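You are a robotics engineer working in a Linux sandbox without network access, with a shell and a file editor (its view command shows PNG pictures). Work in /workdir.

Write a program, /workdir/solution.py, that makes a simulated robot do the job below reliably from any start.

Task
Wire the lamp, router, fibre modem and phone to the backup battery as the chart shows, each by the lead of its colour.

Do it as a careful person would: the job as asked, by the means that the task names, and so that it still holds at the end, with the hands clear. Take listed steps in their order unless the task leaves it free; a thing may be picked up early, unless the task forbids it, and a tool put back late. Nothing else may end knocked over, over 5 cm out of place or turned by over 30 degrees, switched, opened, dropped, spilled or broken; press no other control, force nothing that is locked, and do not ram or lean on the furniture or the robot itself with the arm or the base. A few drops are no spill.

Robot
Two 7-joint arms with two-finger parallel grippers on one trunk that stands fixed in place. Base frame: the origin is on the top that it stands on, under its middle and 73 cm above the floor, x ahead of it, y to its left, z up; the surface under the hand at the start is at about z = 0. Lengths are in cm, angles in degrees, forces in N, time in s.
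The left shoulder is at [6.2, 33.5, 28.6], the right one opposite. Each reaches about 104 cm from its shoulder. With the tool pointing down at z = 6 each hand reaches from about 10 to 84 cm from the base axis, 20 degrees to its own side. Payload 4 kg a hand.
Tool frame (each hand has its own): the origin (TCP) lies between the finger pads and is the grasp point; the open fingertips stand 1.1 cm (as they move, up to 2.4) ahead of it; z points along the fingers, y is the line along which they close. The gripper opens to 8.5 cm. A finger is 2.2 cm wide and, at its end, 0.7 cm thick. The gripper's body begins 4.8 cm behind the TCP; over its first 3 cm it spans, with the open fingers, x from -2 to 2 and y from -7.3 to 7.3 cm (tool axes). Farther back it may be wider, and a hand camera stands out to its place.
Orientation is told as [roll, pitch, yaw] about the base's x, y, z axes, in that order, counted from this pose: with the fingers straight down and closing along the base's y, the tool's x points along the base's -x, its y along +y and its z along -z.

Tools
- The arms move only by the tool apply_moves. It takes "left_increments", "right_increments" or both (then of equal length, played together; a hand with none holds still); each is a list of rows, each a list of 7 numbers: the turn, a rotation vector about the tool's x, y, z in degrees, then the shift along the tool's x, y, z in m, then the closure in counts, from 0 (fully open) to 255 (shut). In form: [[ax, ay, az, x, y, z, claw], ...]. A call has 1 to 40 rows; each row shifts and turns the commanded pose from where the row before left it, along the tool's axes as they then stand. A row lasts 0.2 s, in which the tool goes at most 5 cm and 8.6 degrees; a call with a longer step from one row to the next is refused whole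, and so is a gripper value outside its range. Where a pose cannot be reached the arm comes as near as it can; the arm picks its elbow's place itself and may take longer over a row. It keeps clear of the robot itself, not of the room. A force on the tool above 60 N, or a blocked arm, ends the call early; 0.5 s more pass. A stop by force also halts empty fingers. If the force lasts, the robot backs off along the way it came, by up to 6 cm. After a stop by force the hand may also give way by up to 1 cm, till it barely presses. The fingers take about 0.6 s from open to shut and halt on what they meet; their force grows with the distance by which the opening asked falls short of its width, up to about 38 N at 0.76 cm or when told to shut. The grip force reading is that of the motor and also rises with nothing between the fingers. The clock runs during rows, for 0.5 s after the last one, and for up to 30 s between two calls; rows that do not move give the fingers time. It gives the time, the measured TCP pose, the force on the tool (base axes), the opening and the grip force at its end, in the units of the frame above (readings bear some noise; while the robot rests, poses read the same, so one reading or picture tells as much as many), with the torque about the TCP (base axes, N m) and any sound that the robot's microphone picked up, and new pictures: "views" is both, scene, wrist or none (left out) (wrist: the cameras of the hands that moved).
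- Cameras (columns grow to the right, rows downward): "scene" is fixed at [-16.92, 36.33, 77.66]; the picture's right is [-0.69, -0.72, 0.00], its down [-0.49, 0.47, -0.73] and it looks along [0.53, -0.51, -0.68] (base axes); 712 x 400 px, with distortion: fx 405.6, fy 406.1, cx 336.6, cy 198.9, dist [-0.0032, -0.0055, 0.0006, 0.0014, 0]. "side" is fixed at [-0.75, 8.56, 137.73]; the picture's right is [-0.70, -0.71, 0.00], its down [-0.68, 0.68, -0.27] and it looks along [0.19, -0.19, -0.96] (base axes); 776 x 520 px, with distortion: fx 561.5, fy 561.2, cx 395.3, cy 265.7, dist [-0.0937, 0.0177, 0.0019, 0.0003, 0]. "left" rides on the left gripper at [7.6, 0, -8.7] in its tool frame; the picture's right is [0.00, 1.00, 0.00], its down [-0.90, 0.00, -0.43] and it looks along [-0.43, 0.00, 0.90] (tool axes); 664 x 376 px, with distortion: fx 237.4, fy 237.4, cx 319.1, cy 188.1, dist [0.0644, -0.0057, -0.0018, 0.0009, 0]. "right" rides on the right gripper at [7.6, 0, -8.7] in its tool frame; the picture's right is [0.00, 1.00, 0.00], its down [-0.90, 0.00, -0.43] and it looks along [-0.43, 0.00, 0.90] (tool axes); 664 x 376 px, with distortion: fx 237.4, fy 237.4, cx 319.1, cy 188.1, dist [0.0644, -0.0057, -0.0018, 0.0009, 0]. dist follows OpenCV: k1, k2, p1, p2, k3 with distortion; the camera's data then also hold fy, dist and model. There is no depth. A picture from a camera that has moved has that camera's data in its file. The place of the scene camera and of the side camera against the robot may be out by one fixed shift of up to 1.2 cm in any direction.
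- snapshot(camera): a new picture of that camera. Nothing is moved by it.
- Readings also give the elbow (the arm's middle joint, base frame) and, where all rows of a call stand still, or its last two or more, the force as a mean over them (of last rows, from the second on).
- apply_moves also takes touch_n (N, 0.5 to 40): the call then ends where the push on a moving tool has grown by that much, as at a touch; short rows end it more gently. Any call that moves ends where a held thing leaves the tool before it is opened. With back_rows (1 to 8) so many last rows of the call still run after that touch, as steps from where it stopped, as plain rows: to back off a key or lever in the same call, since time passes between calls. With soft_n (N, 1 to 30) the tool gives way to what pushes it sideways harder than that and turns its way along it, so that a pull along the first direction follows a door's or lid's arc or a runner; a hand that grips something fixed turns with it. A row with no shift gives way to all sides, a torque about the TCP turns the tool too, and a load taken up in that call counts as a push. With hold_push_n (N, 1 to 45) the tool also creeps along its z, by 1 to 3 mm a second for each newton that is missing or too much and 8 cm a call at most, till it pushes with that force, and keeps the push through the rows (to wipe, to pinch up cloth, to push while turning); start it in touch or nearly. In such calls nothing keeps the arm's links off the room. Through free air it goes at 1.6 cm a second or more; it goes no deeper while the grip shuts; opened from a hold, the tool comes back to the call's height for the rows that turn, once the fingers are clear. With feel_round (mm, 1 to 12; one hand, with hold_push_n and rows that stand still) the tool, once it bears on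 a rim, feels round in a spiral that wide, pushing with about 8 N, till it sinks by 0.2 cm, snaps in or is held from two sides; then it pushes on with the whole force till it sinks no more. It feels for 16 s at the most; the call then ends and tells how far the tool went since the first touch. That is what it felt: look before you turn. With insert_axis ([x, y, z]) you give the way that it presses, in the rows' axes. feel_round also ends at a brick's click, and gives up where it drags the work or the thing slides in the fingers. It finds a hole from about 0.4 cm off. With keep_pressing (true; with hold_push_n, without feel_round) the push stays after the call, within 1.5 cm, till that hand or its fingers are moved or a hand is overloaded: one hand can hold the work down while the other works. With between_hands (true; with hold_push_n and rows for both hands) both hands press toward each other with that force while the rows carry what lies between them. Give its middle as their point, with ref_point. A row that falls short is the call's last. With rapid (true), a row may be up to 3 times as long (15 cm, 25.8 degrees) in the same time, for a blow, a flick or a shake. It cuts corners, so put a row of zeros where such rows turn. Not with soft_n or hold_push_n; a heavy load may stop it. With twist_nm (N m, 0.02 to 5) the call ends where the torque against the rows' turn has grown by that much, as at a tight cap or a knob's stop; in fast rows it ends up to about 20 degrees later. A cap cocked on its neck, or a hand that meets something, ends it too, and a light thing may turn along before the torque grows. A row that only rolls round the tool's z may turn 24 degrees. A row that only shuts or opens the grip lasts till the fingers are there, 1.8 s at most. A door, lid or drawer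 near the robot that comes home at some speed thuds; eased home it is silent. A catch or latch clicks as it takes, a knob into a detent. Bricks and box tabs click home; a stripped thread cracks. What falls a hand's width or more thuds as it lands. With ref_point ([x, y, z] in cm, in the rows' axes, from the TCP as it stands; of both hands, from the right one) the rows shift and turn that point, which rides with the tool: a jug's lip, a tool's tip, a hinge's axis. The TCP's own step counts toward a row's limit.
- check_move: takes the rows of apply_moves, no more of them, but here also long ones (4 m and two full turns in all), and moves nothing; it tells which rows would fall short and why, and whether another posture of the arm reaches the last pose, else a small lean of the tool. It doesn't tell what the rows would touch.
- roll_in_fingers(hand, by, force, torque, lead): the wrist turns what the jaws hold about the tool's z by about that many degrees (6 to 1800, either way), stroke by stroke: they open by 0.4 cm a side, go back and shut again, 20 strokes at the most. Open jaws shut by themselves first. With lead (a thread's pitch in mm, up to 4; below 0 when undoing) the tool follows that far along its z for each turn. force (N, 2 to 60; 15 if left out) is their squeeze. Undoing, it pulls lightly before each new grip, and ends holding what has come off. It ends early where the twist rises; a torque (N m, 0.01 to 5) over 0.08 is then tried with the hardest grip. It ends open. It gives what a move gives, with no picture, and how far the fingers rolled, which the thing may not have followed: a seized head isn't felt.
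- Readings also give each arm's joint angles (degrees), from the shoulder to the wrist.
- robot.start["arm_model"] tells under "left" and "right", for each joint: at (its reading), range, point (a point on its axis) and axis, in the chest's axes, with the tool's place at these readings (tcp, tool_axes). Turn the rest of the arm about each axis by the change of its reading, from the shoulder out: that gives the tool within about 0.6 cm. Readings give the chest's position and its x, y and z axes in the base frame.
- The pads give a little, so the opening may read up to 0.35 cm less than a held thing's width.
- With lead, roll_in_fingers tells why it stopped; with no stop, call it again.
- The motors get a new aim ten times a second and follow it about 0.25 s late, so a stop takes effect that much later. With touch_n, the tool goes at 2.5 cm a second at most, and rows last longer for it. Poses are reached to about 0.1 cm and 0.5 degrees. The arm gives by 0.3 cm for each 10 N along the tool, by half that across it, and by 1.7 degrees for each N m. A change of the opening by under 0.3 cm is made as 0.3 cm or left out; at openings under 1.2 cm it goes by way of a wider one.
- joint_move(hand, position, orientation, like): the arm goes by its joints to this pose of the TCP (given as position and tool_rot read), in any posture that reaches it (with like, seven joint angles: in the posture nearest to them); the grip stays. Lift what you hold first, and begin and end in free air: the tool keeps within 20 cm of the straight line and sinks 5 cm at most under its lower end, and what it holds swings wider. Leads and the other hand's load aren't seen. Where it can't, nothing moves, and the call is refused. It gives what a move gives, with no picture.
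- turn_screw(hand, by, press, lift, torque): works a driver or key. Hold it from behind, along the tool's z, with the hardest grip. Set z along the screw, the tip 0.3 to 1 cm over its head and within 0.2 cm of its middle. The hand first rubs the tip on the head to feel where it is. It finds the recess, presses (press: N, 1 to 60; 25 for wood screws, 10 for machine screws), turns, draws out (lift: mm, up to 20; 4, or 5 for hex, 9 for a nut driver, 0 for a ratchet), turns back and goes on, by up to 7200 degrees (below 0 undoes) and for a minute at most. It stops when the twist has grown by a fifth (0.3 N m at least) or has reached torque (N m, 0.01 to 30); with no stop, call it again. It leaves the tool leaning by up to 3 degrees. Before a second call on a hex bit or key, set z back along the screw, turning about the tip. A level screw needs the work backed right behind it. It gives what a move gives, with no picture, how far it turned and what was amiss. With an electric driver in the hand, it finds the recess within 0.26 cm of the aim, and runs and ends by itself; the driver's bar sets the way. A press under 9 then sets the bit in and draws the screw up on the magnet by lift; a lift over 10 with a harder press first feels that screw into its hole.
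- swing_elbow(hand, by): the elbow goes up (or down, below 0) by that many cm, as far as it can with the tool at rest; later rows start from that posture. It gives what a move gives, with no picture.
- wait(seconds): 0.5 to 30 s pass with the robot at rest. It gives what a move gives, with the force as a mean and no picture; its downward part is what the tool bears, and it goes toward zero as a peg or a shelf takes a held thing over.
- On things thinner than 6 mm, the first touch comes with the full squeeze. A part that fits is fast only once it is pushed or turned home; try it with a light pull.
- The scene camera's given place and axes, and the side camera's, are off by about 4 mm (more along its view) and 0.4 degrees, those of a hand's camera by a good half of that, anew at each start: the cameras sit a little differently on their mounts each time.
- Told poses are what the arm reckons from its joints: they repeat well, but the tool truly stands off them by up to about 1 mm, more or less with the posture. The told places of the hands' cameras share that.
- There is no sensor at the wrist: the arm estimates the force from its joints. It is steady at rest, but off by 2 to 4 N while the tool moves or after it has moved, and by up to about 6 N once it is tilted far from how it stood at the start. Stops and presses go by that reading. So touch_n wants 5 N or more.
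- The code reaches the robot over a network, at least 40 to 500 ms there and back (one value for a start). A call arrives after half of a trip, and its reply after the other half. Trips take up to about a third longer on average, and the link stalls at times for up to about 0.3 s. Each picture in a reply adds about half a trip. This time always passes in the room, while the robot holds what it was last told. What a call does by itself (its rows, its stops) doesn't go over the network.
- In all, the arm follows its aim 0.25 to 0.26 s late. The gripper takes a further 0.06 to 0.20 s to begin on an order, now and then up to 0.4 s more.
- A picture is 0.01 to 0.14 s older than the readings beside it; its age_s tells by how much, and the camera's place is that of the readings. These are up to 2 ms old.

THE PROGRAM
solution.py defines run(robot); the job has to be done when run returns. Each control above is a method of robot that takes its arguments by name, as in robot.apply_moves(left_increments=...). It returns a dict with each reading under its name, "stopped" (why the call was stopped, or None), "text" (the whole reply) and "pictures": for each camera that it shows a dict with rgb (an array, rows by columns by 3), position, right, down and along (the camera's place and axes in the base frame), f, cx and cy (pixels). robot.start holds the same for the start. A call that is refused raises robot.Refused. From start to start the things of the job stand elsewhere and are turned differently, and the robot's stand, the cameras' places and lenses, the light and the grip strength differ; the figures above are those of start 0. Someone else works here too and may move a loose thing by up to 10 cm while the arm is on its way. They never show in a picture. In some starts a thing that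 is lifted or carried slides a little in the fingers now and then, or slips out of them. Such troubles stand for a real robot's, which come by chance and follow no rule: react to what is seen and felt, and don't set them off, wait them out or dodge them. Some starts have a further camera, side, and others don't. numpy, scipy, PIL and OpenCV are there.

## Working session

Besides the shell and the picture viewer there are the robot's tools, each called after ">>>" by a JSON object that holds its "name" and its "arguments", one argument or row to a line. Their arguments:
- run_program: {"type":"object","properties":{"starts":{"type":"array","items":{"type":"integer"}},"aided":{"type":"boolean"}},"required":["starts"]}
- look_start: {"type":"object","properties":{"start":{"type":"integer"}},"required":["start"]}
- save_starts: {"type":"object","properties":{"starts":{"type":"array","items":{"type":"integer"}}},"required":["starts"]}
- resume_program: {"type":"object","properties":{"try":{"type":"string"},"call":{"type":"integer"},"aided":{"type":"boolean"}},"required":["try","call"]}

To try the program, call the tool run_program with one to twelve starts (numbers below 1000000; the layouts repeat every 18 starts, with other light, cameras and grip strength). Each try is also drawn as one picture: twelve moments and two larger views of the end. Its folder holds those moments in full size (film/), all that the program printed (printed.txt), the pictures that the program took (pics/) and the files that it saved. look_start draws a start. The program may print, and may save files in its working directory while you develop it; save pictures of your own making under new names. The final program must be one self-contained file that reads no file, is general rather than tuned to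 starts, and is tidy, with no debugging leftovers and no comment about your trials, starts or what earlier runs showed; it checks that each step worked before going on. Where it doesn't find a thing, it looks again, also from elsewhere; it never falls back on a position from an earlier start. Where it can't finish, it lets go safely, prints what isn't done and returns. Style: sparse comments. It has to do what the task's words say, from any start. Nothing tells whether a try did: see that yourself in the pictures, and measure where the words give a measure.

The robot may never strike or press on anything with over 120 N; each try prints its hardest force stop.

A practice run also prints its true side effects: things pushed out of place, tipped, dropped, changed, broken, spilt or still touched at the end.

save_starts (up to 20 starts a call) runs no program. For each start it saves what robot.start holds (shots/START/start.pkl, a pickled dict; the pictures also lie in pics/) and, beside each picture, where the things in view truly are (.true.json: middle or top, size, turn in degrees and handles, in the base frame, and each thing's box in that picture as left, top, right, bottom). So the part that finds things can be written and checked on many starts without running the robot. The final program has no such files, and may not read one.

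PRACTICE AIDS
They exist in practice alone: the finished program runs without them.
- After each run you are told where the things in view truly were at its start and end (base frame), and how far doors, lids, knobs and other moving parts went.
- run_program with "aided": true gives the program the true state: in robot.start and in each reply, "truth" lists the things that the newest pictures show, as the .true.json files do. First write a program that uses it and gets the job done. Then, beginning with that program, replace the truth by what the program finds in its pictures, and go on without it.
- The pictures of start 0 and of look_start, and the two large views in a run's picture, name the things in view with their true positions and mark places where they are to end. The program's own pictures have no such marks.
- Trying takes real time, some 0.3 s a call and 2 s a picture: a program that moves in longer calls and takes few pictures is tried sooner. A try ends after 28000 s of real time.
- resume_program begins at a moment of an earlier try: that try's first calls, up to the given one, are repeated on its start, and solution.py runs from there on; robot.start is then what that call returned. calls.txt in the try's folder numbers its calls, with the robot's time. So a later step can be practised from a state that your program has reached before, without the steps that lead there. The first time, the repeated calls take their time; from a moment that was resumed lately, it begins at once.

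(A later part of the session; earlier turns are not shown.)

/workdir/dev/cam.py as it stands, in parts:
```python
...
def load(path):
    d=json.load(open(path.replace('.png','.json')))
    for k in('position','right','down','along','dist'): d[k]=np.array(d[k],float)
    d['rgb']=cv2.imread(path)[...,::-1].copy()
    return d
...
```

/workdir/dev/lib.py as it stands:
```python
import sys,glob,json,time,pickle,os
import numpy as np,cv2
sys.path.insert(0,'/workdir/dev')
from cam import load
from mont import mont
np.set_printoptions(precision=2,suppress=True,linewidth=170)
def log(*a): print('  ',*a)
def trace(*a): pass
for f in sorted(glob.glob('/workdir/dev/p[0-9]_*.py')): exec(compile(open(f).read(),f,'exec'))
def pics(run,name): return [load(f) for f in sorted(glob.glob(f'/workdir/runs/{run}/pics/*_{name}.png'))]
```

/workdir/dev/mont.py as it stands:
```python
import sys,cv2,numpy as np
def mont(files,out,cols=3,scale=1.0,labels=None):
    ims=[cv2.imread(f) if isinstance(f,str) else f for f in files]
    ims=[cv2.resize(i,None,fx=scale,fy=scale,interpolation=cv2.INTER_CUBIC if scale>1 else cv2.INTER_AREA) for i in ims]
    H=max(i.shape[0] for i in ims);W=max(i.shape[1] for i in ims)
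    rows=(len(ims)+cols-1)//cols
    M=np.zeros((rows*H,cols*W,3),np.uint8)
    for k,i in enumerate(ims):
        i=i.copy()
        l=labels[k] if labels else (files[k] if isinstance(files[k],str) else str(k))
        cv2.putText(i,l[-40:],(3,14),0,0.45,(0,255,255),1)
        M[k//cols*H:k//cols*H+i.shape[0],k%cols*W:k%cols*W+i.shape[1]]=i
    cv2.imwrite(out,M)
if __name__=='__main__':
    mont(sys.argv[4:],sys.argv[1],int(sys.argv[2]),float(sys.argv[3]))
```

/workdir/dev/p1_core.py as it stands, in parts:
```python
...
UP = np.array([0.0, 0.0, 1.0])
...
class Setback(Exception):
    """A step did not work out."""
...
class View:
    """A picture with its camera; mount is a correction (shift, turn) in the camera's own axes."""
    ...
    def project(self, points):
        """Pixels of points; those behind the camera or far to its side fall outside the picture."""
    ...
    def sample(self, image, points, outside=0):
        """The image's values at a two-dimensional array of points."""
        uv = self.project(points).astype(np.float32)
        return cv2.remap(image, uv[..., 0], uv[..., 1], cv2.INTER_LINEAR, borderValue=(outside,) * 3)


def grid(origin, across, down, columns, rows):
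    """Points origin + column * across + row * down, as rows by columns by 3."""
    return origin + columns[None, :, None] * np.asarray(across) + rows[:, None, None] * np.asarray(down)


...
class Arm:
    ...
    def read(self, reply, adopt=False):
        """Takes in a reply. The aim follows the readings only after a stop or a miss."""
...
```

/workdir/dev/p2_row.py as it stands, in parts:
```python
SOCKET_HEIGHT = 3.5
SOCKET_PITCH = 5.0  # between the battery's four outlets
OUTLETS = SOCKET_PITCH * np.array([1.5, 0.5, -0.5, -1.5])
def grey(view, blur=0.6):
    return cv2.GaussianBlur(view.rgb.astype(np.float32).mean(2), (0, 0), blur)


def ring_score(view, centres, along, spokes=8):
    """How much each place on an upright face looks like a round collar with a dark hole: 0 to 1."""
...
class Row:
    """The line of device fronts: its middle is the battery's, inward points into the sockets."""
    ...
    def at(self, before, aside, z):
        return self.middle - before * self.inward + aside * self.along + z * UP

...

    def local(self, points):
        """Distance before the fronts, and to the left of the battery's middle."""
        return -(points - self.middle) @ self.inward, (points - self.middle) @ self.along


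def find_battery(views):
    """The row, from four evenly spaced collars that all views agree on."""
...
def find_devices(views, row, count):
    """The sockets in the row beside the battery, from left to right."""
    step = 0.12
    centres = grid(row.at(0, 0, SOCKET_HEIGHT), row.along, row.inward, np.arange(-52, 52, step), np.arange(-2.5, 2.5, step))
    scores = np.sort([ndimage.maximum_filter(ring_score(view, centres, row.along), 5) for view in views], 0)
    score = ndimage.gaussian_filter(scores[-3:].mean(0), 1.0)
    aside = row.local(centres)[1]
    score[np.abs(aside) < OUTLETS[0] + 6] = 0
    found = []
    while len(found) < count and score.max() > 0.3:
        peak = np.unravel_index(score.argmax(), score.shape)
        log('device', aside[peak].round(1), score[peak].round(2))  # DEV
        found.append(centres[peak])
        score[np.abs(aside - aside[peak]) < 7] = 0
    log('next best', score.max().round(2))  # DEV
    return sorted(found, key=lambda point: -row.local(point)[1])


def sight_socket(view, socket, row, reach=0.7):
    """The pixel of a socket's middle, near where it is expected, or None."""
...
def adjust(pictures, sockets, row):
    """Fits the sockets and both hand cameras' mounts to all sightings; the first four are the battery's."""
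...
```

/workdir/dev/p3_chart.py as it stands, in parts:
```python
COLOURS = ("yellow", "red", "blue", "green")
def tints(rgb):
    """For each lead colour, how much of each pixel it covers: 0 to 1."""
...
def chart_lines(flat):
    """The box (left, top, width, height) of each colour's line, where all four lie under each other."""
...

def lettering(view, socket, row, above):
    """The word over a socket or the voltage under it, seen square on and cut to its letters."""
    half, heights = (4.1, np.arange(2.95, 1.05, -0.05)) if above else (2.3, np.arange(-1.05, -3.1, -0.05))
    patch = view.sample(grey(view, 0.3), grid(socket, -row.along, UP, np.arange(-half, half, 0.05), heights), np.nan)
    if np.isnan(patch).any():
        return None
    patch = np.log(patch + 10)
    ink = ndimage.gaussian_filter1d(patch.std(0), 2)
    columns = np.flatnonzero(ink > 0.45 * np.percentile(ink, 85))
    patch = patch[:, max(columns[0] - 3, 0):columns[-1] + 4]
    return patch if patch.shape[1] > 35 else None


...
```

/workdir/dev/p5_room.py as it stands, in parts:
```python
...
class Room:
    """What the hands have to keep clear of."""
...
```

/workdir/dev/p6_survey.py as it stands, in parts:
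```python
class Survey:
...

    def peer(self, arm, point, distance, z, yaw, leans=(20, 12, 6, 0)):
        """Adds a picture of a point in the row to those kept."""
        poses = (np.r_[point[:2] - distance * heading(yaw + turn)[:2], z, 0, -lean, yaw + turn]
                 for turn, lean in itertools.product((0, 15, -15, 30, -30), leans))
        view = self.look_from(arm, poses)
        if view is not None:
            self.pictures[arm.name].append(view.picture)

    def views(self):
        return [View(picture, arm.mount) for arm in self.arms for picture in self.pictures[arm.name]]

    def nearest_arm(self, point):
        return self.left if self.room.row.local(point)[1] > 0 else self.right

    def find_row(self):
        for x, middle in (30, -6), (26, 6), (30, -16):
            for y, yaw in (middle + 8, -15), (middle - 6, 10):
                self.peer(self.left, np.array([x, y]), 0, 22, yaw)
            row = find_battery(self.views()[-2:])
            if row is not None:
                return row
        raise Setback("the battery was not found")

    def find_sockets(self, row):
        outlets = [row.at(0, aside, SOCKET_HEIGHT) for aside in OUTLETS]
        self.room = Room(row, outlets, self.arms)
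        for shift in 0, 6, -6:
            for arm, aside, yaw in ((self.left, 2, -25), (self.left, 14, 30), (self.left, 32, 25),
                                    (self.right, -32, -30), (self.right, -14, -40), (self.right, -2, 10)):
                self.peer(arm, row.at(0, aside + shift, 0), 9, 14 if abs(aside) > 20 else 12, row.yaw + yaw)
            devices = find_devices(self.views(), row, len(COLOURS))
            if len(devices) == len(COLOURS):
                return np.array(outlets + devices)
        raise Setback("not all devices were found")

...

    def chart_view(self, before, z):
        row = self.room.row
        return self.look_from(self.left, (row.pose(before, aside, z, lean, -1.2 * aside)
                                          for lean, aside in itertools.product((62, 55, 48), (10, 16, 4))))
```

>>> {"name": "run_program", "arguments": {
  "starts": [2,4,5,7,8,9,13,14,15]
}}

```text
start 2: the program ran to its end; ended at 85 s after 54 calls; force stops 0; side effects: none; picture: runs/006_start2/film.png
truly, at the start (base frame, cm): yellow lead middle [27.0, -26.1, 0.3]; yellow plug middle [31.8, -10.1, 0.8], turned -5.0 degrees; yellow plug middle [36.5, -12.3, 0.8], turned -7.0 degrees; red lead middle [21.3, 16.8, 0.3]; red plug middle [19.0, 0.2, 0.8], turned 93.0 degrees; red plug middle [24.2, 0.3, 0.8], turned 90.0 degrees; blue lead middle [38.4, 25.3, 0.3]; blue plug middle [36.7, 9.8, 0.8], turned 85.0 degrees; blue plug middle [41.8, 8.6, 0.8], turned 89.0 degrees; green lead middle [20.3, -41.7, 0.3]; green plug middle [21.5, -25.0, 0.8], turned 49.0 degrees; green plug middle [26.6, -26.2, 0.8], turned 92.0 degrees
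truly, at the end (base frame, cm): yellow lead middle [27.0, -26.1, 0.3]; yellow plug middle [31.8, -10.1, 0.8], turned -5.0 degrees; yellow plug middle [36.5, -12.3, 0.8], turned -7.0 degrees; red lead middle [21.3, 16.8, 0.3]; red plug middle [19.0, 0.2, 0.8], turned 93.0 degrees; red plug middle [24.2, 0.3, 0.8], turned 90.0 degrees; blue lead middle [38.4, 25.3, 0.3]; blue plug middle [36.7, 9.8, 0.8], turned 85.0 degrees; blue plug middle [41.8, 8.6, 0.8], turned 89.0 degrees; green lead middle [20.3, -41.7, 0.3]; green plug middle [21.5, -25.0, 0.8], turned 49.0 degrees; green plug middle [26.6, -26.2, 0.8], turned 92.0 degrees

start 4: the program ran to its end; ended at 119 s after 56 calls; force stops 0; side effects: none; picture: runs/006_start4/film.png
truly, at the start (base frame, cm): yellow lead middle [35.9, -32.9, 0.3]; yellow plug middle [30.5, -17.1, 0.8], turned 127.0 degrees; yellow plug middle [35.6, -16.2, 0.8], turned 92.0 degrees; red lead middle [27.1, 22.4, 0.3]; red plug middle [19.9, 7.4, 0.8], turned 79.0 degrees; red plug middle [24.9, 5.9, 0.8], turned 75.0 degrees; blue lead middle [21.6, 9.2, 0.4]; blue plug middle [27.6, -6.2, 0.8], turned 144.0 degrees; blue plug middle [32.1, -3.5, 0.8], turned 108.0 degrees; green lead middle [17.9, -46.1, 0.3]; green plug middle [19.3, -29.4, 0.8], turned 53.0 degrees; green plug middle [24.3, -30.6, 0.8], turned 73.0 degrees
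truly, at the end (base frame, cm): yellow lead middle [35.9, -32.9, 0.3]; yellow plug middle [30.5, -17.1, 0.8], turned 127.0 degrees; yellow plug middle [35.6, -16.2, 0.8], turned 92.0 degrees; red lead middle [27.1, 22.4, 0.3]; red plug middle [19.9, 7.4, 0.8], turned 79.0 degrees; red plug middle [24.9, 5.9, 0.8], turned 75.0 degrees; blue lead middle [21.6, 9.2, 0.4]; blue plug middle [27.6, -6.2, 0.8], turned 144.0 degrees; blue plug middle [32.1, -3.5, 0.8], turned 108.0 degrees; green lead middle [17.9, -46.1, 0.3]; green plug middle [19.3, -29.4, 0.8], turned 53.0 degrees; green plug middle [24.3, -30.6, 0.8], turned 73.0 degrees

start 5: the program ran to its end; ended at 94 s after 54 calls; force stops 0; side effects: none; picture: runs/006_start5/film.png
truly, at the start (base frame, cm): yellow lead middle [31.8, -27.1, 0.4]; yellow plug middle [33.1, -10.6, 0.8], turned -102.0 degrees; yellow plug middle [38.3, -11.6, 0.8], turned -76.0 degrees; red lead middle [25.4, 19.9, 0.5]; red plug middle [19.6, 4.3, 0.8], turned 45.0 degrees; red plug middle [24.7, 3.1, 0.8], turned -100.0 degrees; blue lead middle [26.7, 19.8, 0.3]; blue plug middle [29.1, 2.4, 0.8], turned 102.0 degrees; blue plug middle [34.1, 5.9, 0.8], turned 123.0 degrees; green lead middle [33.2, -25.0, 0.4]; green plug middle [21.5, -13.2, 0.8], turned 154.0 degrees; green plug middle [25.6, -10.0, 0.8], turned 146.0 degrees
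truly, at the end (base frame, cm): yellow lead middle [31.8, -27.1, 0.4]; yellow plug middle [33.1, -10.6, 0.8], turned -102.0 degrees; yellow plug middle [38.3, -11.6, 0.8], turned -76.0 degrees; red lead middle [25.4, 19.9, 0.5]; red plug middle [19.6, 4.3, 0.8], turned 45.0 degrees; red plug middle [24.7, 3.1, 0.8], turned -100.0 degrees; blue lead middle [26.7, 19.8, 0.3]; blue plug middle [29.1, 2.4, 0.8], turned 102.0 degrees; blue plug middle [34.1, 5.9, 0.8], turned 123.0 degrees; green lead middle [33.2, -25.0, 0.4]; green plug middle [21.5, -13.2, 0.8], turned 154.0 degrees; green plug middle [25.6, -10.0, 0.8], turned 146.0 degrees

start 7: the program ran to its end; ended at 94 s after 50 calls; force stops 0; side effects: none; picture: runs/006_start7/film.png
truly, at the start (base frame, cm): yellow lead middle [38.3, -34.5, 0.3]; yellow plug middle [33.1, -18.7, 0.8], turned 135.0 degrees; yellow plug middle [38.3, -17.8, 0.8], turned 91.0 degrees; red lead middle [11.7, 4.8, 0.3]; red plug middle [20.1, -9.7, 0.8], turned 131.0 degrees; red plug middle [24.1, -6.4, 0.8], turned 128.0 degrees; blue lead middle [36.9, 17.2, 0.3]; blue plug middle [30.7, 1.7, 0.8], turned 100.0 degrees; blue plug middle [35.8, 0.5, 0.8], turned 95.0 degrees; green lead middle [29.4, -22.1, 0.3]; green plug middle [33.0, -7.6, 0.8], turned 78.0 degrees; green plug middle [38.2, -7.8, 0.8], turned 62.0 degrees
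truly, at the end (base frame, cm): yellow lead middle [38.3, -34.5, 0.3]; yellow plug middle [33.1, -18.7, 0.8], turned 135.0 degrees; yellow plug middle [38.3, -17.8, 0.8], turned 91.0 degrees; red lead middle [11.7, 4.8, 0.3]; red plug middle [20.1, -9.7, 0.8], turned 131.0 degrees; red plug middle [24.1, -6.4, 0.8], turned 128.0 degrees; blue lead middle [36.9, 17.2, 0.3]; blue plug middle [30.7, 1.7, 0.8], turned 100.0 degrees; blue plug middle [35.8, 0.5, 0.8], turned 95.0 degrees; green lead middle [29.4, -22.1, 0.3]; green plug middle [33.0, -7.6, 0.8], turned 78.0 degrees; green plug middle [38.2, -7.8, 0.8], turned 62.0 degrees

start 8: the program ran to its end; ended at 113 s after 56 calls; force stops 0; side effects: none; picture: runs/006_start8/film.png
truly, at the start (base frame, cm): yellow lead middle [27.2, -35.5, 0.3]; yellow plug middle [31.3, -19.4, 0.8], turned 103.0 degrees; yellow plug middle [36.1, -21.4, 0.8], turned 70.0 degrees; red lead middle [11.0, 13.2, 0.3]; red plug middle [17.3, -2.2, 0.8], turned 123.0 degrees; red plug middle [21.7, 0.4, 0.8], turned 120.0 degrees; blue lead middle [30.4, 11.7, 0.3]; blue plug middle [26.8, -4.6, 0.8], turned 109.0 degrees; blue plug middle [32.0, -4.9, 0.8], turned 104.0 degrees; green lead middle [27.1, -46.8, 0.4]; green plug middle [18.1, -32.9, 0.8], turned -64.0 degrees; green plug middle [22.7, -30.7, 0.8], turned -72.0 degrees
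truly, at the end (base frame, cm): yellow lead middle [27.2, -35.5, 0.3]; yellow plug middle [31.3, -19.4, 0.8], turned 103.0 degrees; yellow plug middle [36.1, -21.4, 0.8], turned 70.0 degrees; red lead middle [11.0, 13.2, 0.3]; red plug middle [17.3, -2.2, 0.8], turned 123.0 degrees; red plug middle [21.7, 0.4, 0.8], turned 120.0 degrees; blue lead middle [30.4, 11.7, 0.3]; blue plug middle [26.8, -4.6, 0.8], turned 109.0 degrees; blue plug middle [32.0, -4.9, 0.8], turned 104.0 degrees; green lead middle [27.1, -46.8, 0.4]; green plug middle [18.1, -32.9, 0.8], turned -64.0 degrees; green plug middle [22.7, -30.7, 0.8], turned -72.0 degrees

start 9: the program ran to its end; ended at 78 s after 50 calls; force stops 0; side effects: none; picture: runs/006_start9/film.png
truly, at the start (base frame, cm): yellow lead middle [27.6, -37.8, 0.3]; yellow plug middle [32.6, -20.9, 0.8], turned 47.0 degrees; yellow plug middle [36.6, -25.5, 0.8], turned -171.0 degrees; red lead middle [34.5, 5.2, 0.3]; red plug middle [36.4, -6.2, 0.8], turned 41.0 degrees; red plug middle [40.6, -9.2, 0.8], turned 66.0 degrees; blue lead middle [39.4, 21.9, 0.3]; blue plug middle [35.8, 7.0, 0.8], turned 59.0 degrees; blue plug middle [40.5, 4.8, 0.8], turned 81.0 degrees; green lead middle [24.9, -38.1, 0.5]; green plug middle [23.1, -21.5, 0.8], turned 52.0 degrees; green plug middle [28.3, -21.9, 0.8], turned -88.0 degrees
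truly, at the end (base frame, cm): yellow lead middle [27.6, -37.8, 0.3]; yellow plug middle [32.6, -20.9, 0.8], turned 47.0 degrees; yellow plug middle [36.6, -25.5, 0.8], turned -171.0 degrees; red lead middle [34.5, 5.2, 0.3]; red plug middle [36.4, -6.2, 0.8], turned 41.0 degrees; red plug middle [40.6, -9.2, 0.8], turned 66.0 degrees; blue lead middle [39.4, 21.9, 0.3]; blue plug middle [35.8, 7.0, 0.8], turned 59.0 degrees; blue plug middle [40.5, 4.8, 0.8], turned 81.0 degrees; green lead middle [24.9, -38.1, 0.5]; green plug middle [23.1, -21.5, 0.8], turned 52.0 degrees; green plug middle [28.3, -21.9, 0.8], turned -88.0 degrees

start 13: the program ran to its end; ended at 88 s after 54 calls; force stops 0; side effects: none; picture: runs/006_start13/film.png
truly, at the start (base frame, cm): yellow lead middle [33.8, -28.1, 0.4]; yellow plug middle [32.8, -11.5, 0.8], turned 165.0 degrees; yellow plug middle [37.9, -12.0, 0.8], turned 89.0 degrees; red lead middle [14.8, 10.1, 0.3]; red plug middle [20.0, -5.8, 0.8], turned 119.0 degrees; red plug middle [24.6, -3.4, 0.8], turned 116.0 degrees; blue lead middle [25.8, 23.4, 0.3]; blue plug middle [32.5, 8.1, 0.8], turned 145.0 degrees; blue plug middle [36.8, 10.9, 0.8], turned 140.0 degrees; green lead middle [30.0, -31.6, 0.4]; green plug middle [21.5, -16.8, 0.8], turned 137.0 degrees; green plug middle [25.1, -16.3, 0.8], turned -118.0 degrees
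truly, at the end (base frame, cm): yellow lead middle [33.8, -28.1, 0.4]; yellow plug middle [32.8, -11.5, 0.8], turned 165.0 degrees; yellow plug middle [37.9, -12.0, 0.8], turned 89.0 degrees; red lead middle [14.8, 10.1, 0.3]; red plug middle [20.0, -5.8, 0.8], turned 119.0 degrees; red plug middle [24.6, -3.4, 0.8], turned 116.0 degrees; blue lead middle [25.8, 23.4, 0.3]; blue plug middle [32.5, 8.1, 0.8], turned 145.0 degrees; blue plug middle [36.8, 10.9, 0.8], turned 140.0 degrees; green lead middle [30.0, -31.6, 0.4]; green plug middle [21.5, -16.8, 0.8], turned 137.0 degrees; green plug middle [25.1, -16.3, 0.8], turned -118.0 degrees

start 14: the program ran to its end; ended at 102 s after 53 calls; force stops 0; side effects: none; picture: runs/006_start14/film.png
truly, at the start (base frame, cm): yellow lead middle [28.4, -43.1, 0.3]; yellow plug middle [27.2, -26.5, 0.8], turned 113.0 degrees; yellow plug middle [32.4, -26.9, 0.8], turned 77.0 degrees; red lead middle [30.6, 3.9, 0.4]; red plug middle [19.5, -8.6, 0.8], turned -118.0 degrees; red plug middle [24.1, -11.4, 0.8], turned -126.0 degrees; blue lead middle [27.2, -0.3, 0.3]; blue plug middle [32.6, -16.1, 0.8], turned 114.0 degrees; blue plug middle [37.2, -13.6, 0.8], turned 98.0 degrees; green lead middle [15.1, -43.8, 0.3]; green plug middle [16.1, -27.1, 0.8], turned 54.0 degrees; green plug middle [21.2, -28.2, 0.8], turned 74.0 degrees
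truly, at the end (base frame, cm): yellow lead middle [28.4, -43.1, 0.3]; yellow plug middle [27.2, -26.5, 0.8], turned 113.0 degrees; yellow plug middle [32.4, -26.9, 0.8], turned 77.0 degrees; red lead middle [30.6, 3.9, 0.4]; red plug middle [19.5, -8.6, 0.8], turned -118.0 degrees; red plug middle [24.1, -11.4, 0.8], turned -126.0 degrees; blue lead middle [27.2, -0.3, 0.3]; blue plug middle [32.6, -16.1, 0.8], turned 114.0 degrees; blue plug middle [37.2, -13.6, 0.8], turned 98.0 degrees; green lead middle [15.1, -43.8, 0.3]; green plug middle [16.1, -27.1, 0.8], turned 54.0 degrees; green plug middle [21.2, -28.2, 0.8], turned 74.0 degrees

start 15: the program ran to its end; ended at 83 s after 52 calls; force stops 0; side effects: none; picture: runs/006_start15/film.png
truly, at the start (base frame, cm): yellow lead middle [40.3, -25.8, 0.3]; yellow plug middle [37.0, -9.4, 0.8], turned 120.0 degrees; yellow plug middle [42.2, -9.2, 0.8], turned 85.0 degrees; red lead middle [20.9, 9.9, 0.3]; red plug middle [23.2, -6.7, 0.8], turned 109.0 degrees; red plug middle [28.1, -5.2, 0.8], turned 106.0 degrees; blue lead middle [35.5, 17.4, 0.3]; blue plug middle [28.7, 2.1, 0.8], turned 97.0 degrees; blue plug middle [33.7, 0.8, 0.8], turned 92.0 degrees; green lead middle [20.1, -35.9, 0.3]; green plug middle [20.8, -19.2, 0.8], turned 56.0 degrees; green plug middle [25.9, -20.2, 0.8], turned 75.0 degrees
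truly, at the end (base frame, cm): yellow lead middle [40.3, -25.8, 0.3]; yellow plug middle [37.0, -9.4, 0.8], turned 120.0 degrees; yellow plug middle [42.2, -9.2, 0.8], turned 85.0 degrees; red lead middle [20.9, 9.9, 0.3]; red plug middle [23.2, -6.7, 0.8], turned 109.0 degrees; red plug middle [28.1, -5.2, 0.8], turned 106.0 degrees; blue lead middle [35.5, 17.4, 0.3]; blue plug middle [28.7, 2.1, 0.8], turned 97.0 degrees; blue plug middle [33.7, 0.8, 0.8], turned 92.0 degrees; green lead middle [20.1, -35.9, 0.3]; green plug middle [20.8, -19.2, 0.8], turned 56.0 degrees; green plug middle [25.9, -20.2, 0.8], turned 75.0 degrees
```

```bash
cd /workdir; grep -h -E 'seen|next best|adjust|no pose|failed|device -3' runs/006_start*/log.txt | cut -c1-60 | paste - - - - ; cat >> dev/lib.py <<'E'
import re
def data(run):
    d=pickle.load(open(f'/workdir/runs/{run}/data.pkl','rb'))
    d['row']=Row(*d['row'])
    d['views']=[View(p,d['mounts'][n]) for n in d['pictures'] for p in d['pictures'][n]]
    d['tviews']=[View(p,d['mounts'][n]) for p,n in zip(d['table'],('left','left','right'))]
    d['cviews']=[View(p,d['mounts']['left']) for p in d['charts']]
    return d
RUNS=sorted(os.path.basename(os.path.dirname(f)) for f in glob.glob('/workdir/runs/00[56]_*/data.pkl'))
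def truth(s):
    th={}
    for f in glob.glob(f'/workdir/shots/{s}/pics/*.true.json'):
        for t in json.load(open(f))['things']:
            if 'plug' in t['name']: th[(t['name'].split()[0],tuple(t['centre']))]=t
    return sorted(th)
E
cat > dev/x.py <<'E'
exec(open('/workdir/dev/lib.py').read())
ims=[]
for r in RUNS:
    d=data(r); v=d['tviews'][1]
    P=grid([0,0,0.8],[0,-1,0],[-1,0,0],np.arange(-45,60,0.16),np.arange(-49,-2,0.16))
    ims.append(v.sample(v.rgb,P)[...,::-1])
mont(ims,'/workdir/view/m.png',3,0.72,RUNS)
E
python3 dev/x.py
```

```text
next best 0.61	adjust rms 0.325 counts [8 8 8 8 3 2 8 6] mounts [[-0.17, 0.	seen True	next best 0.61
adjust rms 0.29 counts [8 8 7 8 3 8 5 1] mounts [[-0.24, -0.	seen False	next best 0.57	adjust rms 0.18 counts [5 6 6 7 3 7 5 0] mounts [[-0.0, 0.12
seen False	device -36.2 0.9	next best 0.61	adjust rms 0.24 counts [6 6 7 7 3 7 6 3] mounts [[0.15, 0.03
seen True	device -35.7 0.62	next best 0.6	adjust rms 0.365 counts [8 8 7 8 3 8 6 3] mounts [[0.17, 0.1
seen True	device -35.4 0.91	next best 0.54	adjust rms 0.5 counts [5 6 6 7 3 7 6 3] mounts [[-0.02, 0.42
seen True	device -36.3 0.88	next best 0.58	adjust rms 0.275 counts [7 6 6 6 3 7 6 3] mounts [[-0.28, -0
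seen True	device -35.8 0.86	next best 0.62	adjust rms 0.395 counts [7 8 7 7 3 8 6 3] mounts [[0.03, -0.
seen True	device -34.7 0.67	next best 0.57	adjust rms 0.15 counts [5 6 6 7 3 7 6 3] mounts [[-0.08, 0.1
seen True			
```

View /workdir/view/m.png

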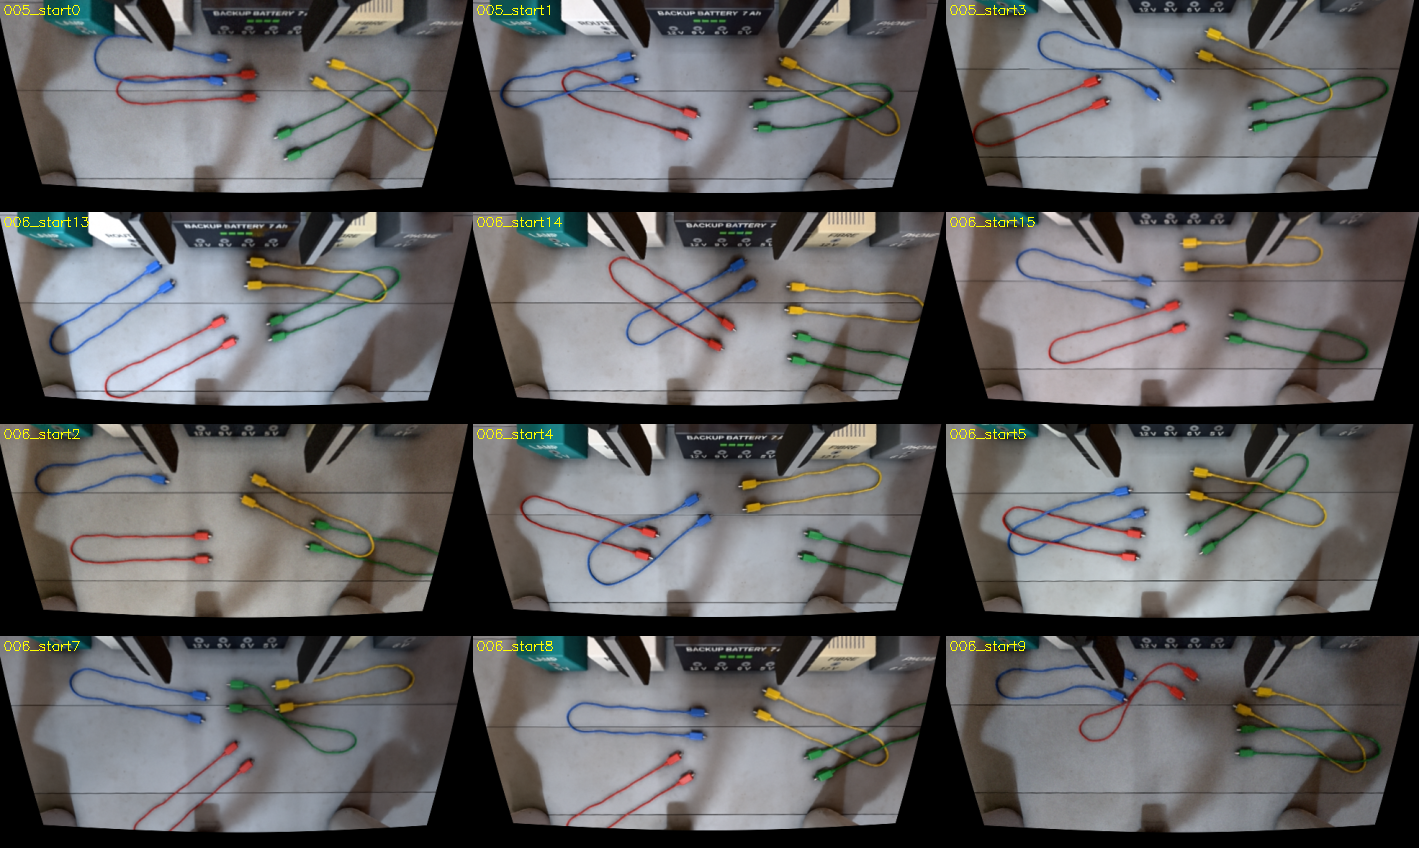

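```bash
cd /workdir; cat > dev/x.py <<'E'
exec(open('/workdir/dev/lib.py').read())
out=[]
def log(*a): out.append(a)
def find_devices(views, row, count):
    step = 0.12
    centres = grid(row.at(0, 0, SOCKET_HEIGHT), row.along, row.inward, np.arange(-52, 52, step), np.arange(-2.5, 2.5, step))
    scores = np.sort([ndimage.maximum_filter(ring_score(view, centres, row.along,12), 3) for view in views], 0)
    score = ndimage.gaussian_filter(scores[-2:].mean(0), 0.7)
    aside = row.local(centres)[1]
    score[np.abs(aside) < OUTLETS[0] + 6] = 0
    found = []
    while len(found) < count and score.max() > 0.3:
        peak = np.unravel_index(score.argmax(), score.shape)
        log(aside[peak].round(1), score[peak].round(2))  # DEV
        found.append(centres[peak])
        score[np.abs(aside - aside[peak]) < 7] = 0
    log('next best', score.max().round(2))  # DEV
    return sorted(found, key=lambda point: -row.local(point)[1])
for r in RUNS:
    d=data(r); pics_={'left':d['pictures']['left'][:5],'right':d['pictures']['right'][:3]}
    t=time.time()
    row=find_battery([View(p) for p in pics_['left'][:2]])
    m,S,c=adjust(pics_,[row.at(0,a,3.5) for a in OUTLETS],row)
    b,a=row.local(S); row=Row(S.mean(0),row.yaw+np.degrees(np.arctan(np.polyfit(a,b,1)[0])))
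    out.clear()
    dv=find_devices([View(p,m[n]) for n in m for p in pics_[n]],row,4)
    print(r,round(row.yaw,2),' '.join(f'{x}:{y:.2f}' for x,y in out),round(time.time()-t,1))
E
python3 dev/x.py
```

```text
005_start0 0.04 21.4:0.98 -21.0:0.98 36.9:0.93 -36.0:0.83 next best:0.61 4.2
005_start1 -0.07 21.4:0.98 -20.9:0.98 36.9:0.95 -35.9:0.89 next best:0.72 3.3
005_start3 -0.07 -21.0:0.99 21.4:0.98 -36.0:0.97 37.0:0.93 next best:0.63 3.4
006_start13 0.11 21.4:0.99 -20.9:0.98 36.9:0.93 -35.8:0.92 next best:0.58 3.5
006_start14 -0.17 21.4:0.99 -20.9:0.98 37.0:0.94 -35.7:0.89 next best:0.60 3.6
006_start15 -0.07 21.6:0.98 -20.8:0.97 37.0:0.92 -35.9:0.89 next best:0.62 2.8
006_start2 -0.33 21.6:0.99 -21.0:0.98 -36.0:0.94 37.0:0.93 next best:0.61 3.9
006_start4 -0.0 21.4:0.98 -20.9:0.97 36.9:0.95 -36.0:0.88 next best:0.67 3.1
006_start5 0.04 21.3:0.98 -21.0:0.98 36.9:0.94 -36.0:0.92 next best:0.55 3.0
006_start7 0.0 21.4:0.98 -21.0:0.98 36.9:0.94 -36.0:0.92 next best:0.65 3.1
006_start8 -0.02 21.6:0.98 -21.0:0.98 37.2:0.92 -36.0:0.86 next best:0.63 3.6
006_start9 -0.04 -21.0:0.98 21.4:0.98 36.9:0.95 -35.9:0.93 next best:0.65 2.9
```

```bash
cd /workdir; python3 - <<'E'
s=open('dev/p2_row.py').read()
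s=s.replace("ndimage.maximum_filter(ring_score(view, centres, row.along), 5) for view in views], 0)","ndimage.maximum_filter(ring_score(view, centres, row.along, 12), 3) for view in views], 0)")
s=s.replace("ndimage.gaussian_filter(scores[-3:].mean(0), 1.0)","ndimage.gaussian_filter(scores[-2:].mean(0), 0.7)")
s=s.replace("score.max() > 0.3:","score.max() > 0.6:")
open('dev/p2_row.py','w').write(s)
s=open('dev/p6_survey.py').read()
a=s.index("    def find_sockets"); b=s.index("    def chart_view")
s=s[:a]+'''    def calibrate(self, sockets, row):
        """Fits the row and the cameras to the pictures kept, and tells whether every socket was seen enough."""
        mounts, sockets, counts = adjust(self.pictures, sockets, row)
        for arm in self.arms:
            arm.mount = mounts[arm.name]
        before, aside = row.local(sockets)
        yaw = row.yaw + np.degrees(np.arctan(np.polyfit(aside, before, 1)[0]))
        self.room = Room(Row(sockets[:len(OUTLETS)].mean(0), yaw), sockets, self.arms)
        log('sockets', sockets.round(2).tolist(), 'yaw', yaw)  # DEV
        return counts.min() >= 2

    def find_sockets(self):
        row = self.find_row()
        self.room = Room(row, row.outlets(), self.arms)
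        for shift, distance, yaw in (0, 6.5, 5), (5, 7.5, -20), (-5, 8.5, 25):
            for aside, turn in (2, -25), (14, 30), (32, 25), (-32, -30), (-14, -40), (-2, 10):
                self.peer(row.at(0, aside, 0), 9 + shift / 2, 13 + shift / 2, row.yaw + turn + 3 * shift)
            self.calibrate(row.outlets(), row)
            row = self.room.row
            devices = find_devices(self.views(), row, len(COLOURS))
            if len(devices) < len(COLOURS):
                continue
            self.room = Room(row, row.outlets() + devices, self.arms)
            pairs = [row.at(0, side * SOCKET_PITCH, 0) for side in (1, -1)]
            for point in sorted(devices + pairs, key=lambda point: row.local(point)[1]):
                self.peer(point, distance, 7.5, row.yaw + np.sign(row.local(point)[1]) * yaw)
            if self.calibrate(self.room.sockets, row):
                return
        raise Setback("not all sockets were found")

'''+s[b:]
s=s.replace('''    def peer(self, arm, point, distance, z, yaw, leans=(20, 12, 6, 0)):
        """Adds a picture of a point in the row to those kept."""
''','''    def peer(self, point, distance, z, yaw):
        """Adds a picture of a point in the row to those kept."""
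        arm = self.left if self.room is None or self.room.row.local(point)[1] > 0 else self.right
''').replace("itertools.product((0, 15, -15, 30, -30), leans))","itertools.product((0, 15, -15, 30, -30), (20, 12, 6, 0)))")
s=s.replace("self.peer(self.left, np.array([x, y])","self.peer(np.array([x, y])")
s=s.replace('''    def nearest_arm(self, point):
        return self.left if self.room.row.local(point)[1] > 0 else self.right

''','')
open('dev/p6_survey.py','w').write(s)
s=open('dev/p2_row.py').read()
s=s.replace('''    def local(self''','''    def outlets(self):
        return [self.at(0, aside, SOCKET_HEIGHT) for aside in OUTLETS]

    def local(self''')
open('dev/p2_row.py','w').write(s)
E
cat > dev/x.py <<'E'
exec(open('/workdir/dev/lib.py').read())
ims=[]
def log(*a): pass
for r in ['005_start0','006_start4','006_start7','006_start9']:
    d=data(r); row=d['row']; S=d['sockets']; v=d['cviews'][0]
    flat = v.sample(v.rgb, grid(row.at(-20, 0, 0), -row.along, UP, np.arange(-22, 22, 0.1), np.arange(52, 14, -0.1)))
    T=[]
    for s in S:
        near=[o for o in sorted(d['views'],key=lambda o:np.linalg.norm(o.position-s)) if sight_socket(o,s,row,0.3) is not None][:3]
        t=[o.sample(o.rgb,grid(s,-row.along,UP,np.arange(-4.5,4.5,0.1),np.arange(3.2,-3.3,-0.1))) for o in near]
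        T.append(np.vstack(t+[t[0]*0]*(3-len(t))))
    T=np.hstack(T); T=np.vstack([T,np.zeros((380-T.shape[0],T.shape[1],3),np.uint8)])
    ims.append(np.hstack([flat,T])[:300,:,::-1])
mont(ims,'/workdir/view/m.png',1,0.9)
E
python3 dev/x.py
```

```text
(no output)
```

View /workdir/view/m.png

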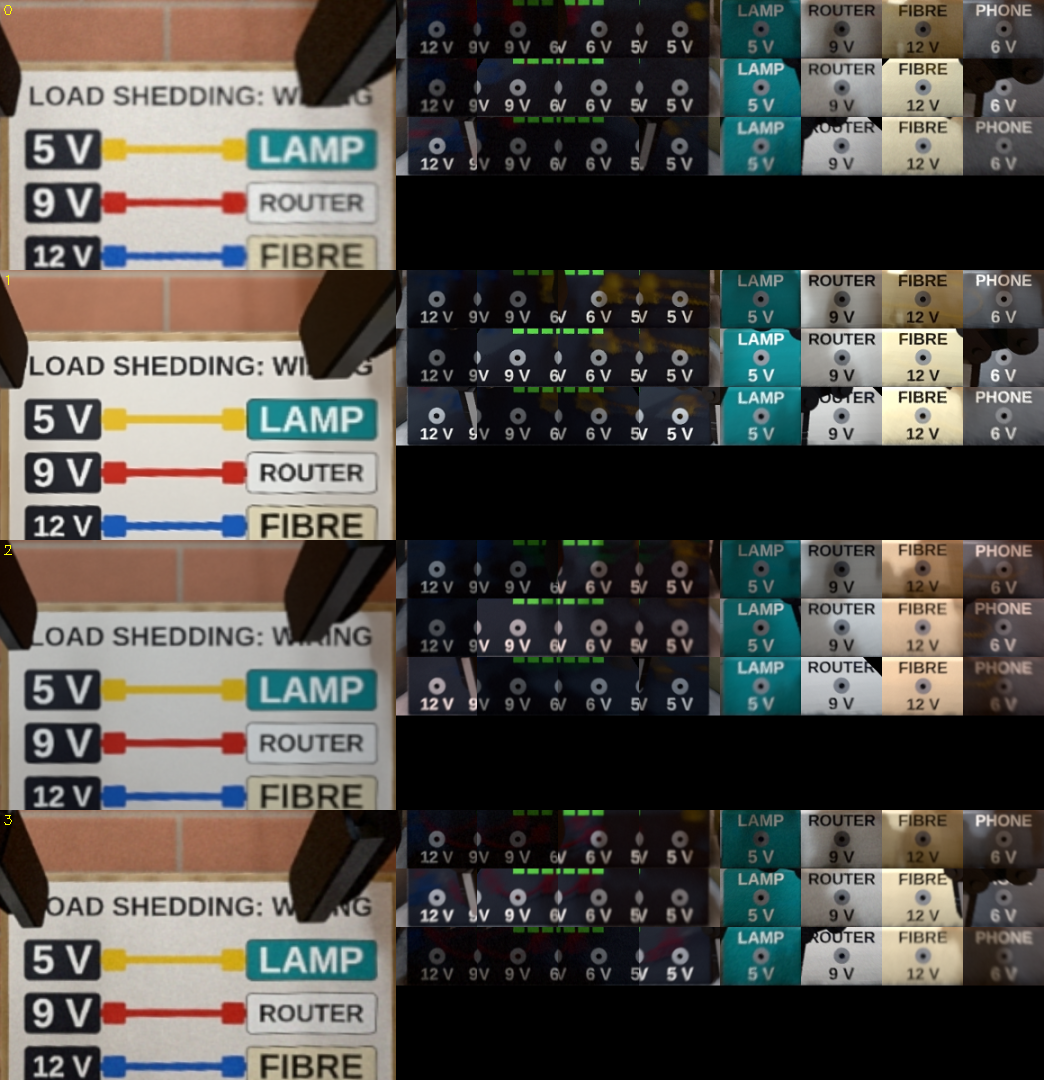

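```bash
cd /workdir; python3 - <<'E'
s=open('dev/p3_chart.py').read()
a=s.index("def lettering")
s=s[:a]+'''def strokes(patch):
    """A picture of print without its lighting."""
    patch = np.log(patch + 25)
    return patch - cv2.GaussianBlur(patch, (0, 0), 5)


def lettering(view, socket, row, above):
    """The word over a socket or the voltage under it, seen square on and cut to its letters."""
    half, heights = (4.1, np.arange(2.9, 1.3, -0.05)) if above else (2.3, np.arange(-1.2, -2.9, -0.05))
    patch = view.sample(grey(view, 0.3), grid(socket, -row.along, UP, np.arange(-half, half, 0.05), heights), np.nan)
    if np.isnan(patch).any():
        return None
    patch = strokes(patch)
    ink = patch.std(0)
    runs = ndimage.label(ndimage.maximum_filter1d(ink > 0.4 * np.percentile(ink, 85), 9 if above else 15))[0]
    middle = runs[len(runs) // 2]
    columns = np.flatnonzero(runs == middle)
    return patch[:, columns[2]:columns[-2]] if middle and len(columns) > 40 else None


def likeness(tag, words, share):
    """How well the best view of a word, light on dark or the reverse, fits a tag over the first share of its length."""
    best = 0.0
    for word in words:
        whole = (0.0, 0.0)
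        for scale in np.arange(0.7, 1.5, 0.02):
            sized = cv2.resize(word, None, fx=scale, fy=scale)
            rows, columns = sized.shape
            if rows <= tag.shape[0] and columns <= tag.shape[1]:
                fits = cv2.matchTemplate(tag, sized, cv2.TM_CCOEFF_NORMED)
                i, j = np.unravel_index(np.abs(fits).argmax(), fits.shape)
                part = (slice(rows // 7, -rows // 7), slice(columns // 14, int(share * columns)))
                fit = np.corrcoef(tag[i:i + rows, j:j + columns][part].ravel(), sized[part].ravel())[0, 1]
                whole = max(whole, (abs(fits[i, j]), abs(fit)))
        best = max(best, whole[1])
    return best


def pairing(scores):
    """The best column for each row, and by how much that beats any other pairing."""
    rows = range(len(scores))
    ranked = sorted(itertools.permutations(rows), key=lambda columns: -scores[rows, columns].sum())
    return ranked[0], scores[rows, ranked[0]].sum() - scores[rows, ranked[1]].sum()


def read_chart(view, room, views):
    """How well each colour's tags on the chart match the labels of the outlets and of the devices, or None."""
    row, count = room.row, len(OUTLETS)
    flat = view.sample(view.rgb, grid(row.at(-20, 0, 0), -row.along, UP, np.arange(-45, 45, 0.1), np.arange(60, 0, -0.1)))
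    lines, pitch = chart_lines(flat)
    if lines is None:
        return None
    flat = flat.astype(np.float32).mean(2)
    volts, names = [], []
    for socket in room.sockets:
        near = sorted(views, key=lambda other: np.linalg.norm(other.position - socket))
        near = list(itertools.islice((other for other in near if sight_socket(other, socket, row, 0.3) is not None), 4))
        for words, above in (volts, False), (names, True):
            words.append([word for other in near if (word := lettering(other, socket, row, above)) is not None])
    outlets, devices = [], []
    for left, top, width, height in lines.values():
        band = flat[int(top + height / 2 - 0.5 * pitch):int(top + height / 2 + 0.5 * pitch)]
        volt, name = [strokes(cv2.resize(band[:, max(int(a), 0):int(b)], None, fx=55 / pitch, fy=55 / pitch))
                      for a, b in ((left - 0.75 * width, left), (left + width, left + 1.95 * width))]
        by_volts = np.array([likeness(volt, words, 0.5) for words in volts])
        outlets.append(by_volts[:count])
        devices.append(by_volts[count:] + [likeness(name, words, 0.95) for words in names[count:]])
    log('chart', np.c_[outlets, devices].round(2))  # DEV
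    return np.array([outlets, devices])


'''
open('dev/p3_chart.py','w').write(s)
E
cat > dev/x.py <<'E'
exec(open('/workdir/dev/lib.py').read())
L=[]
def log(*a): L.append(a)
class Rm: pass
for r in RUNS:
    d=data(r); room=Rm(); room.row=d['row']; room.sockets=d['sockets']
    t=time.time()
    sc=read_chart(d['cviews'][0],room,d['views'])
    print(r,None if sc is None else [(p,round(m,2)) for p,m in map(pairing,sc)],round(time.time()-t,1))
    if r in ('005_start0','006_start7'): print(L[-1][1])
E
python3 dev/x.py
```

```text
005_start0 [((3, 1, 0, 2), np.float64(0.19)), ((0, 1, 2, 3), np.float64(1.39))] 5.1
[[0.47 0.71 0.87 0.96 1.91 0.8  0.75 1.21]
 [0.56 0.98 0.69 0.7  1.11 1.75 0.99 1.03]
 [0.97 0.58 0.4  0.35 0.77 0.82 1.78 0.8 ]
 [0.48 0.73 0.97 0.87 1.23 1.03 0.98 1.91]]
005_start1 [((3, 1, 0, 2), np.float64(0.22)), ((0, 1, 2, 3), np.float64(0.49))] 3.8
005_start3 [((3, 1, 0, 2), np.float64(0.26)), ((0, 1, 2, 3), np.float64(1.21))] 4.2
006_start13 [((3, 1, 0, 2), np.float64(0.2)), ((0, 2, 3, 1), np.float64(0.42))] 3.7
006_start14 [((3, 1, 0, 2), np.float64(0.25)), ((0, 1, 2, 3), np.float64(0.55))] 4.0
006_start15 [((3, 1, 0, 2), np.float64(0.22)), ((0, 1, 2, 3), np.float64(0.61))] 4.9
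006_start2 [((3, 1, 0, 2), np.float64(0.19)), ((0, 1, 2, 3), np.float64(1.34))] 4.6
006_start4 [((3, 1, 0, 2), np.float64(0.25)), ((0, 1, 2, 3), np.float64(1.48))] 4.4
006_start5 [((3, 1, 0, 2), np.float64(0.26)), ((0, 1, 2, 3), np.float64(1.42))] 5.4
006_start7 [((3, 1, 0, 2), np.float64(0.24)), ((0, 1, 2, 3), np.float64(1.41))] 4.0
[[0.44 0.67 0.81 0.95 1.93 0.86 0.76 1.09]
 [0.55 0.97 0.71 0.65 1.04 1.79 1.02 1.11]
 [0.97 0.58 0.41 0.4  0.76 0.84 1.82 0.87]
 [0.48 0.7  0.97 0.87 1.32 1.04 1.04 1.89]]
006_start8 [((3, 1, 0, 2), np.float64(0.23)), ((0, 1, 2, 3), np.float64(1.5))] 4.0
006_start9 [((3, 1, 0, 2), np.float64(0.19)), ((0, 1, 2, 3), np.float64(1.37))] 4.3
```

```bash
cd /workdir; cat > dev/x.py <<'E'
exec(open('/workdir/dev/lib.py').read())
ims=[]
for r in ['005_start0','006_start4','006_start7','006_start9','006_start13','006_start14']:
    d=data(r); s=int(r.split('start')[1]); tr=truth(s)
    rowim=[];rowt=[]
    for c in COLOURS:
      for views in (d['views'],d['tviews']):
        best=None
        for v in views:
            for cc,p in tr:
                if cc!=c: continue
                uv=v.project(np.array(p)); 
                if 40<uv[0]<620 and 30<uv[1]<195:
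                    dist=np.linalg.norm(v.position-p)
                    if best is None or dist<best[0]: best=(dist,v,uv)
        if best is None: rowim.append(np.zeros((96,160,3),np.uint8)); rowt.append(rowim[-1]); continue
        dist,v,uv=best; k=dist/12
        M=np.array([[k,0,80-k*uv[0]],[0,k,48-k*uv[1]]])
        rowim.append(cv2.warpAffine(v.rgb,M,(160,96))[...,::-1])
        t=tints(v.rgb); T=sum(t[n][...,None]*np.array(col) for n,col in zip(COLOURS,[(0,255,255),(60,60,255),(255,120,60),(0,255,0)]))
        rowt.append(cv2.warpAffine(np.clip(T,0,255).astype(np.uint8),M,(160,96)))
    ims+= [np.hstack(rowim),np.hstack(rowt)]
cv2.imwrite('/workdir/view/m.png',np.vstack(ims))
E
python3 dev/x.py
```

```text
(no output)
```

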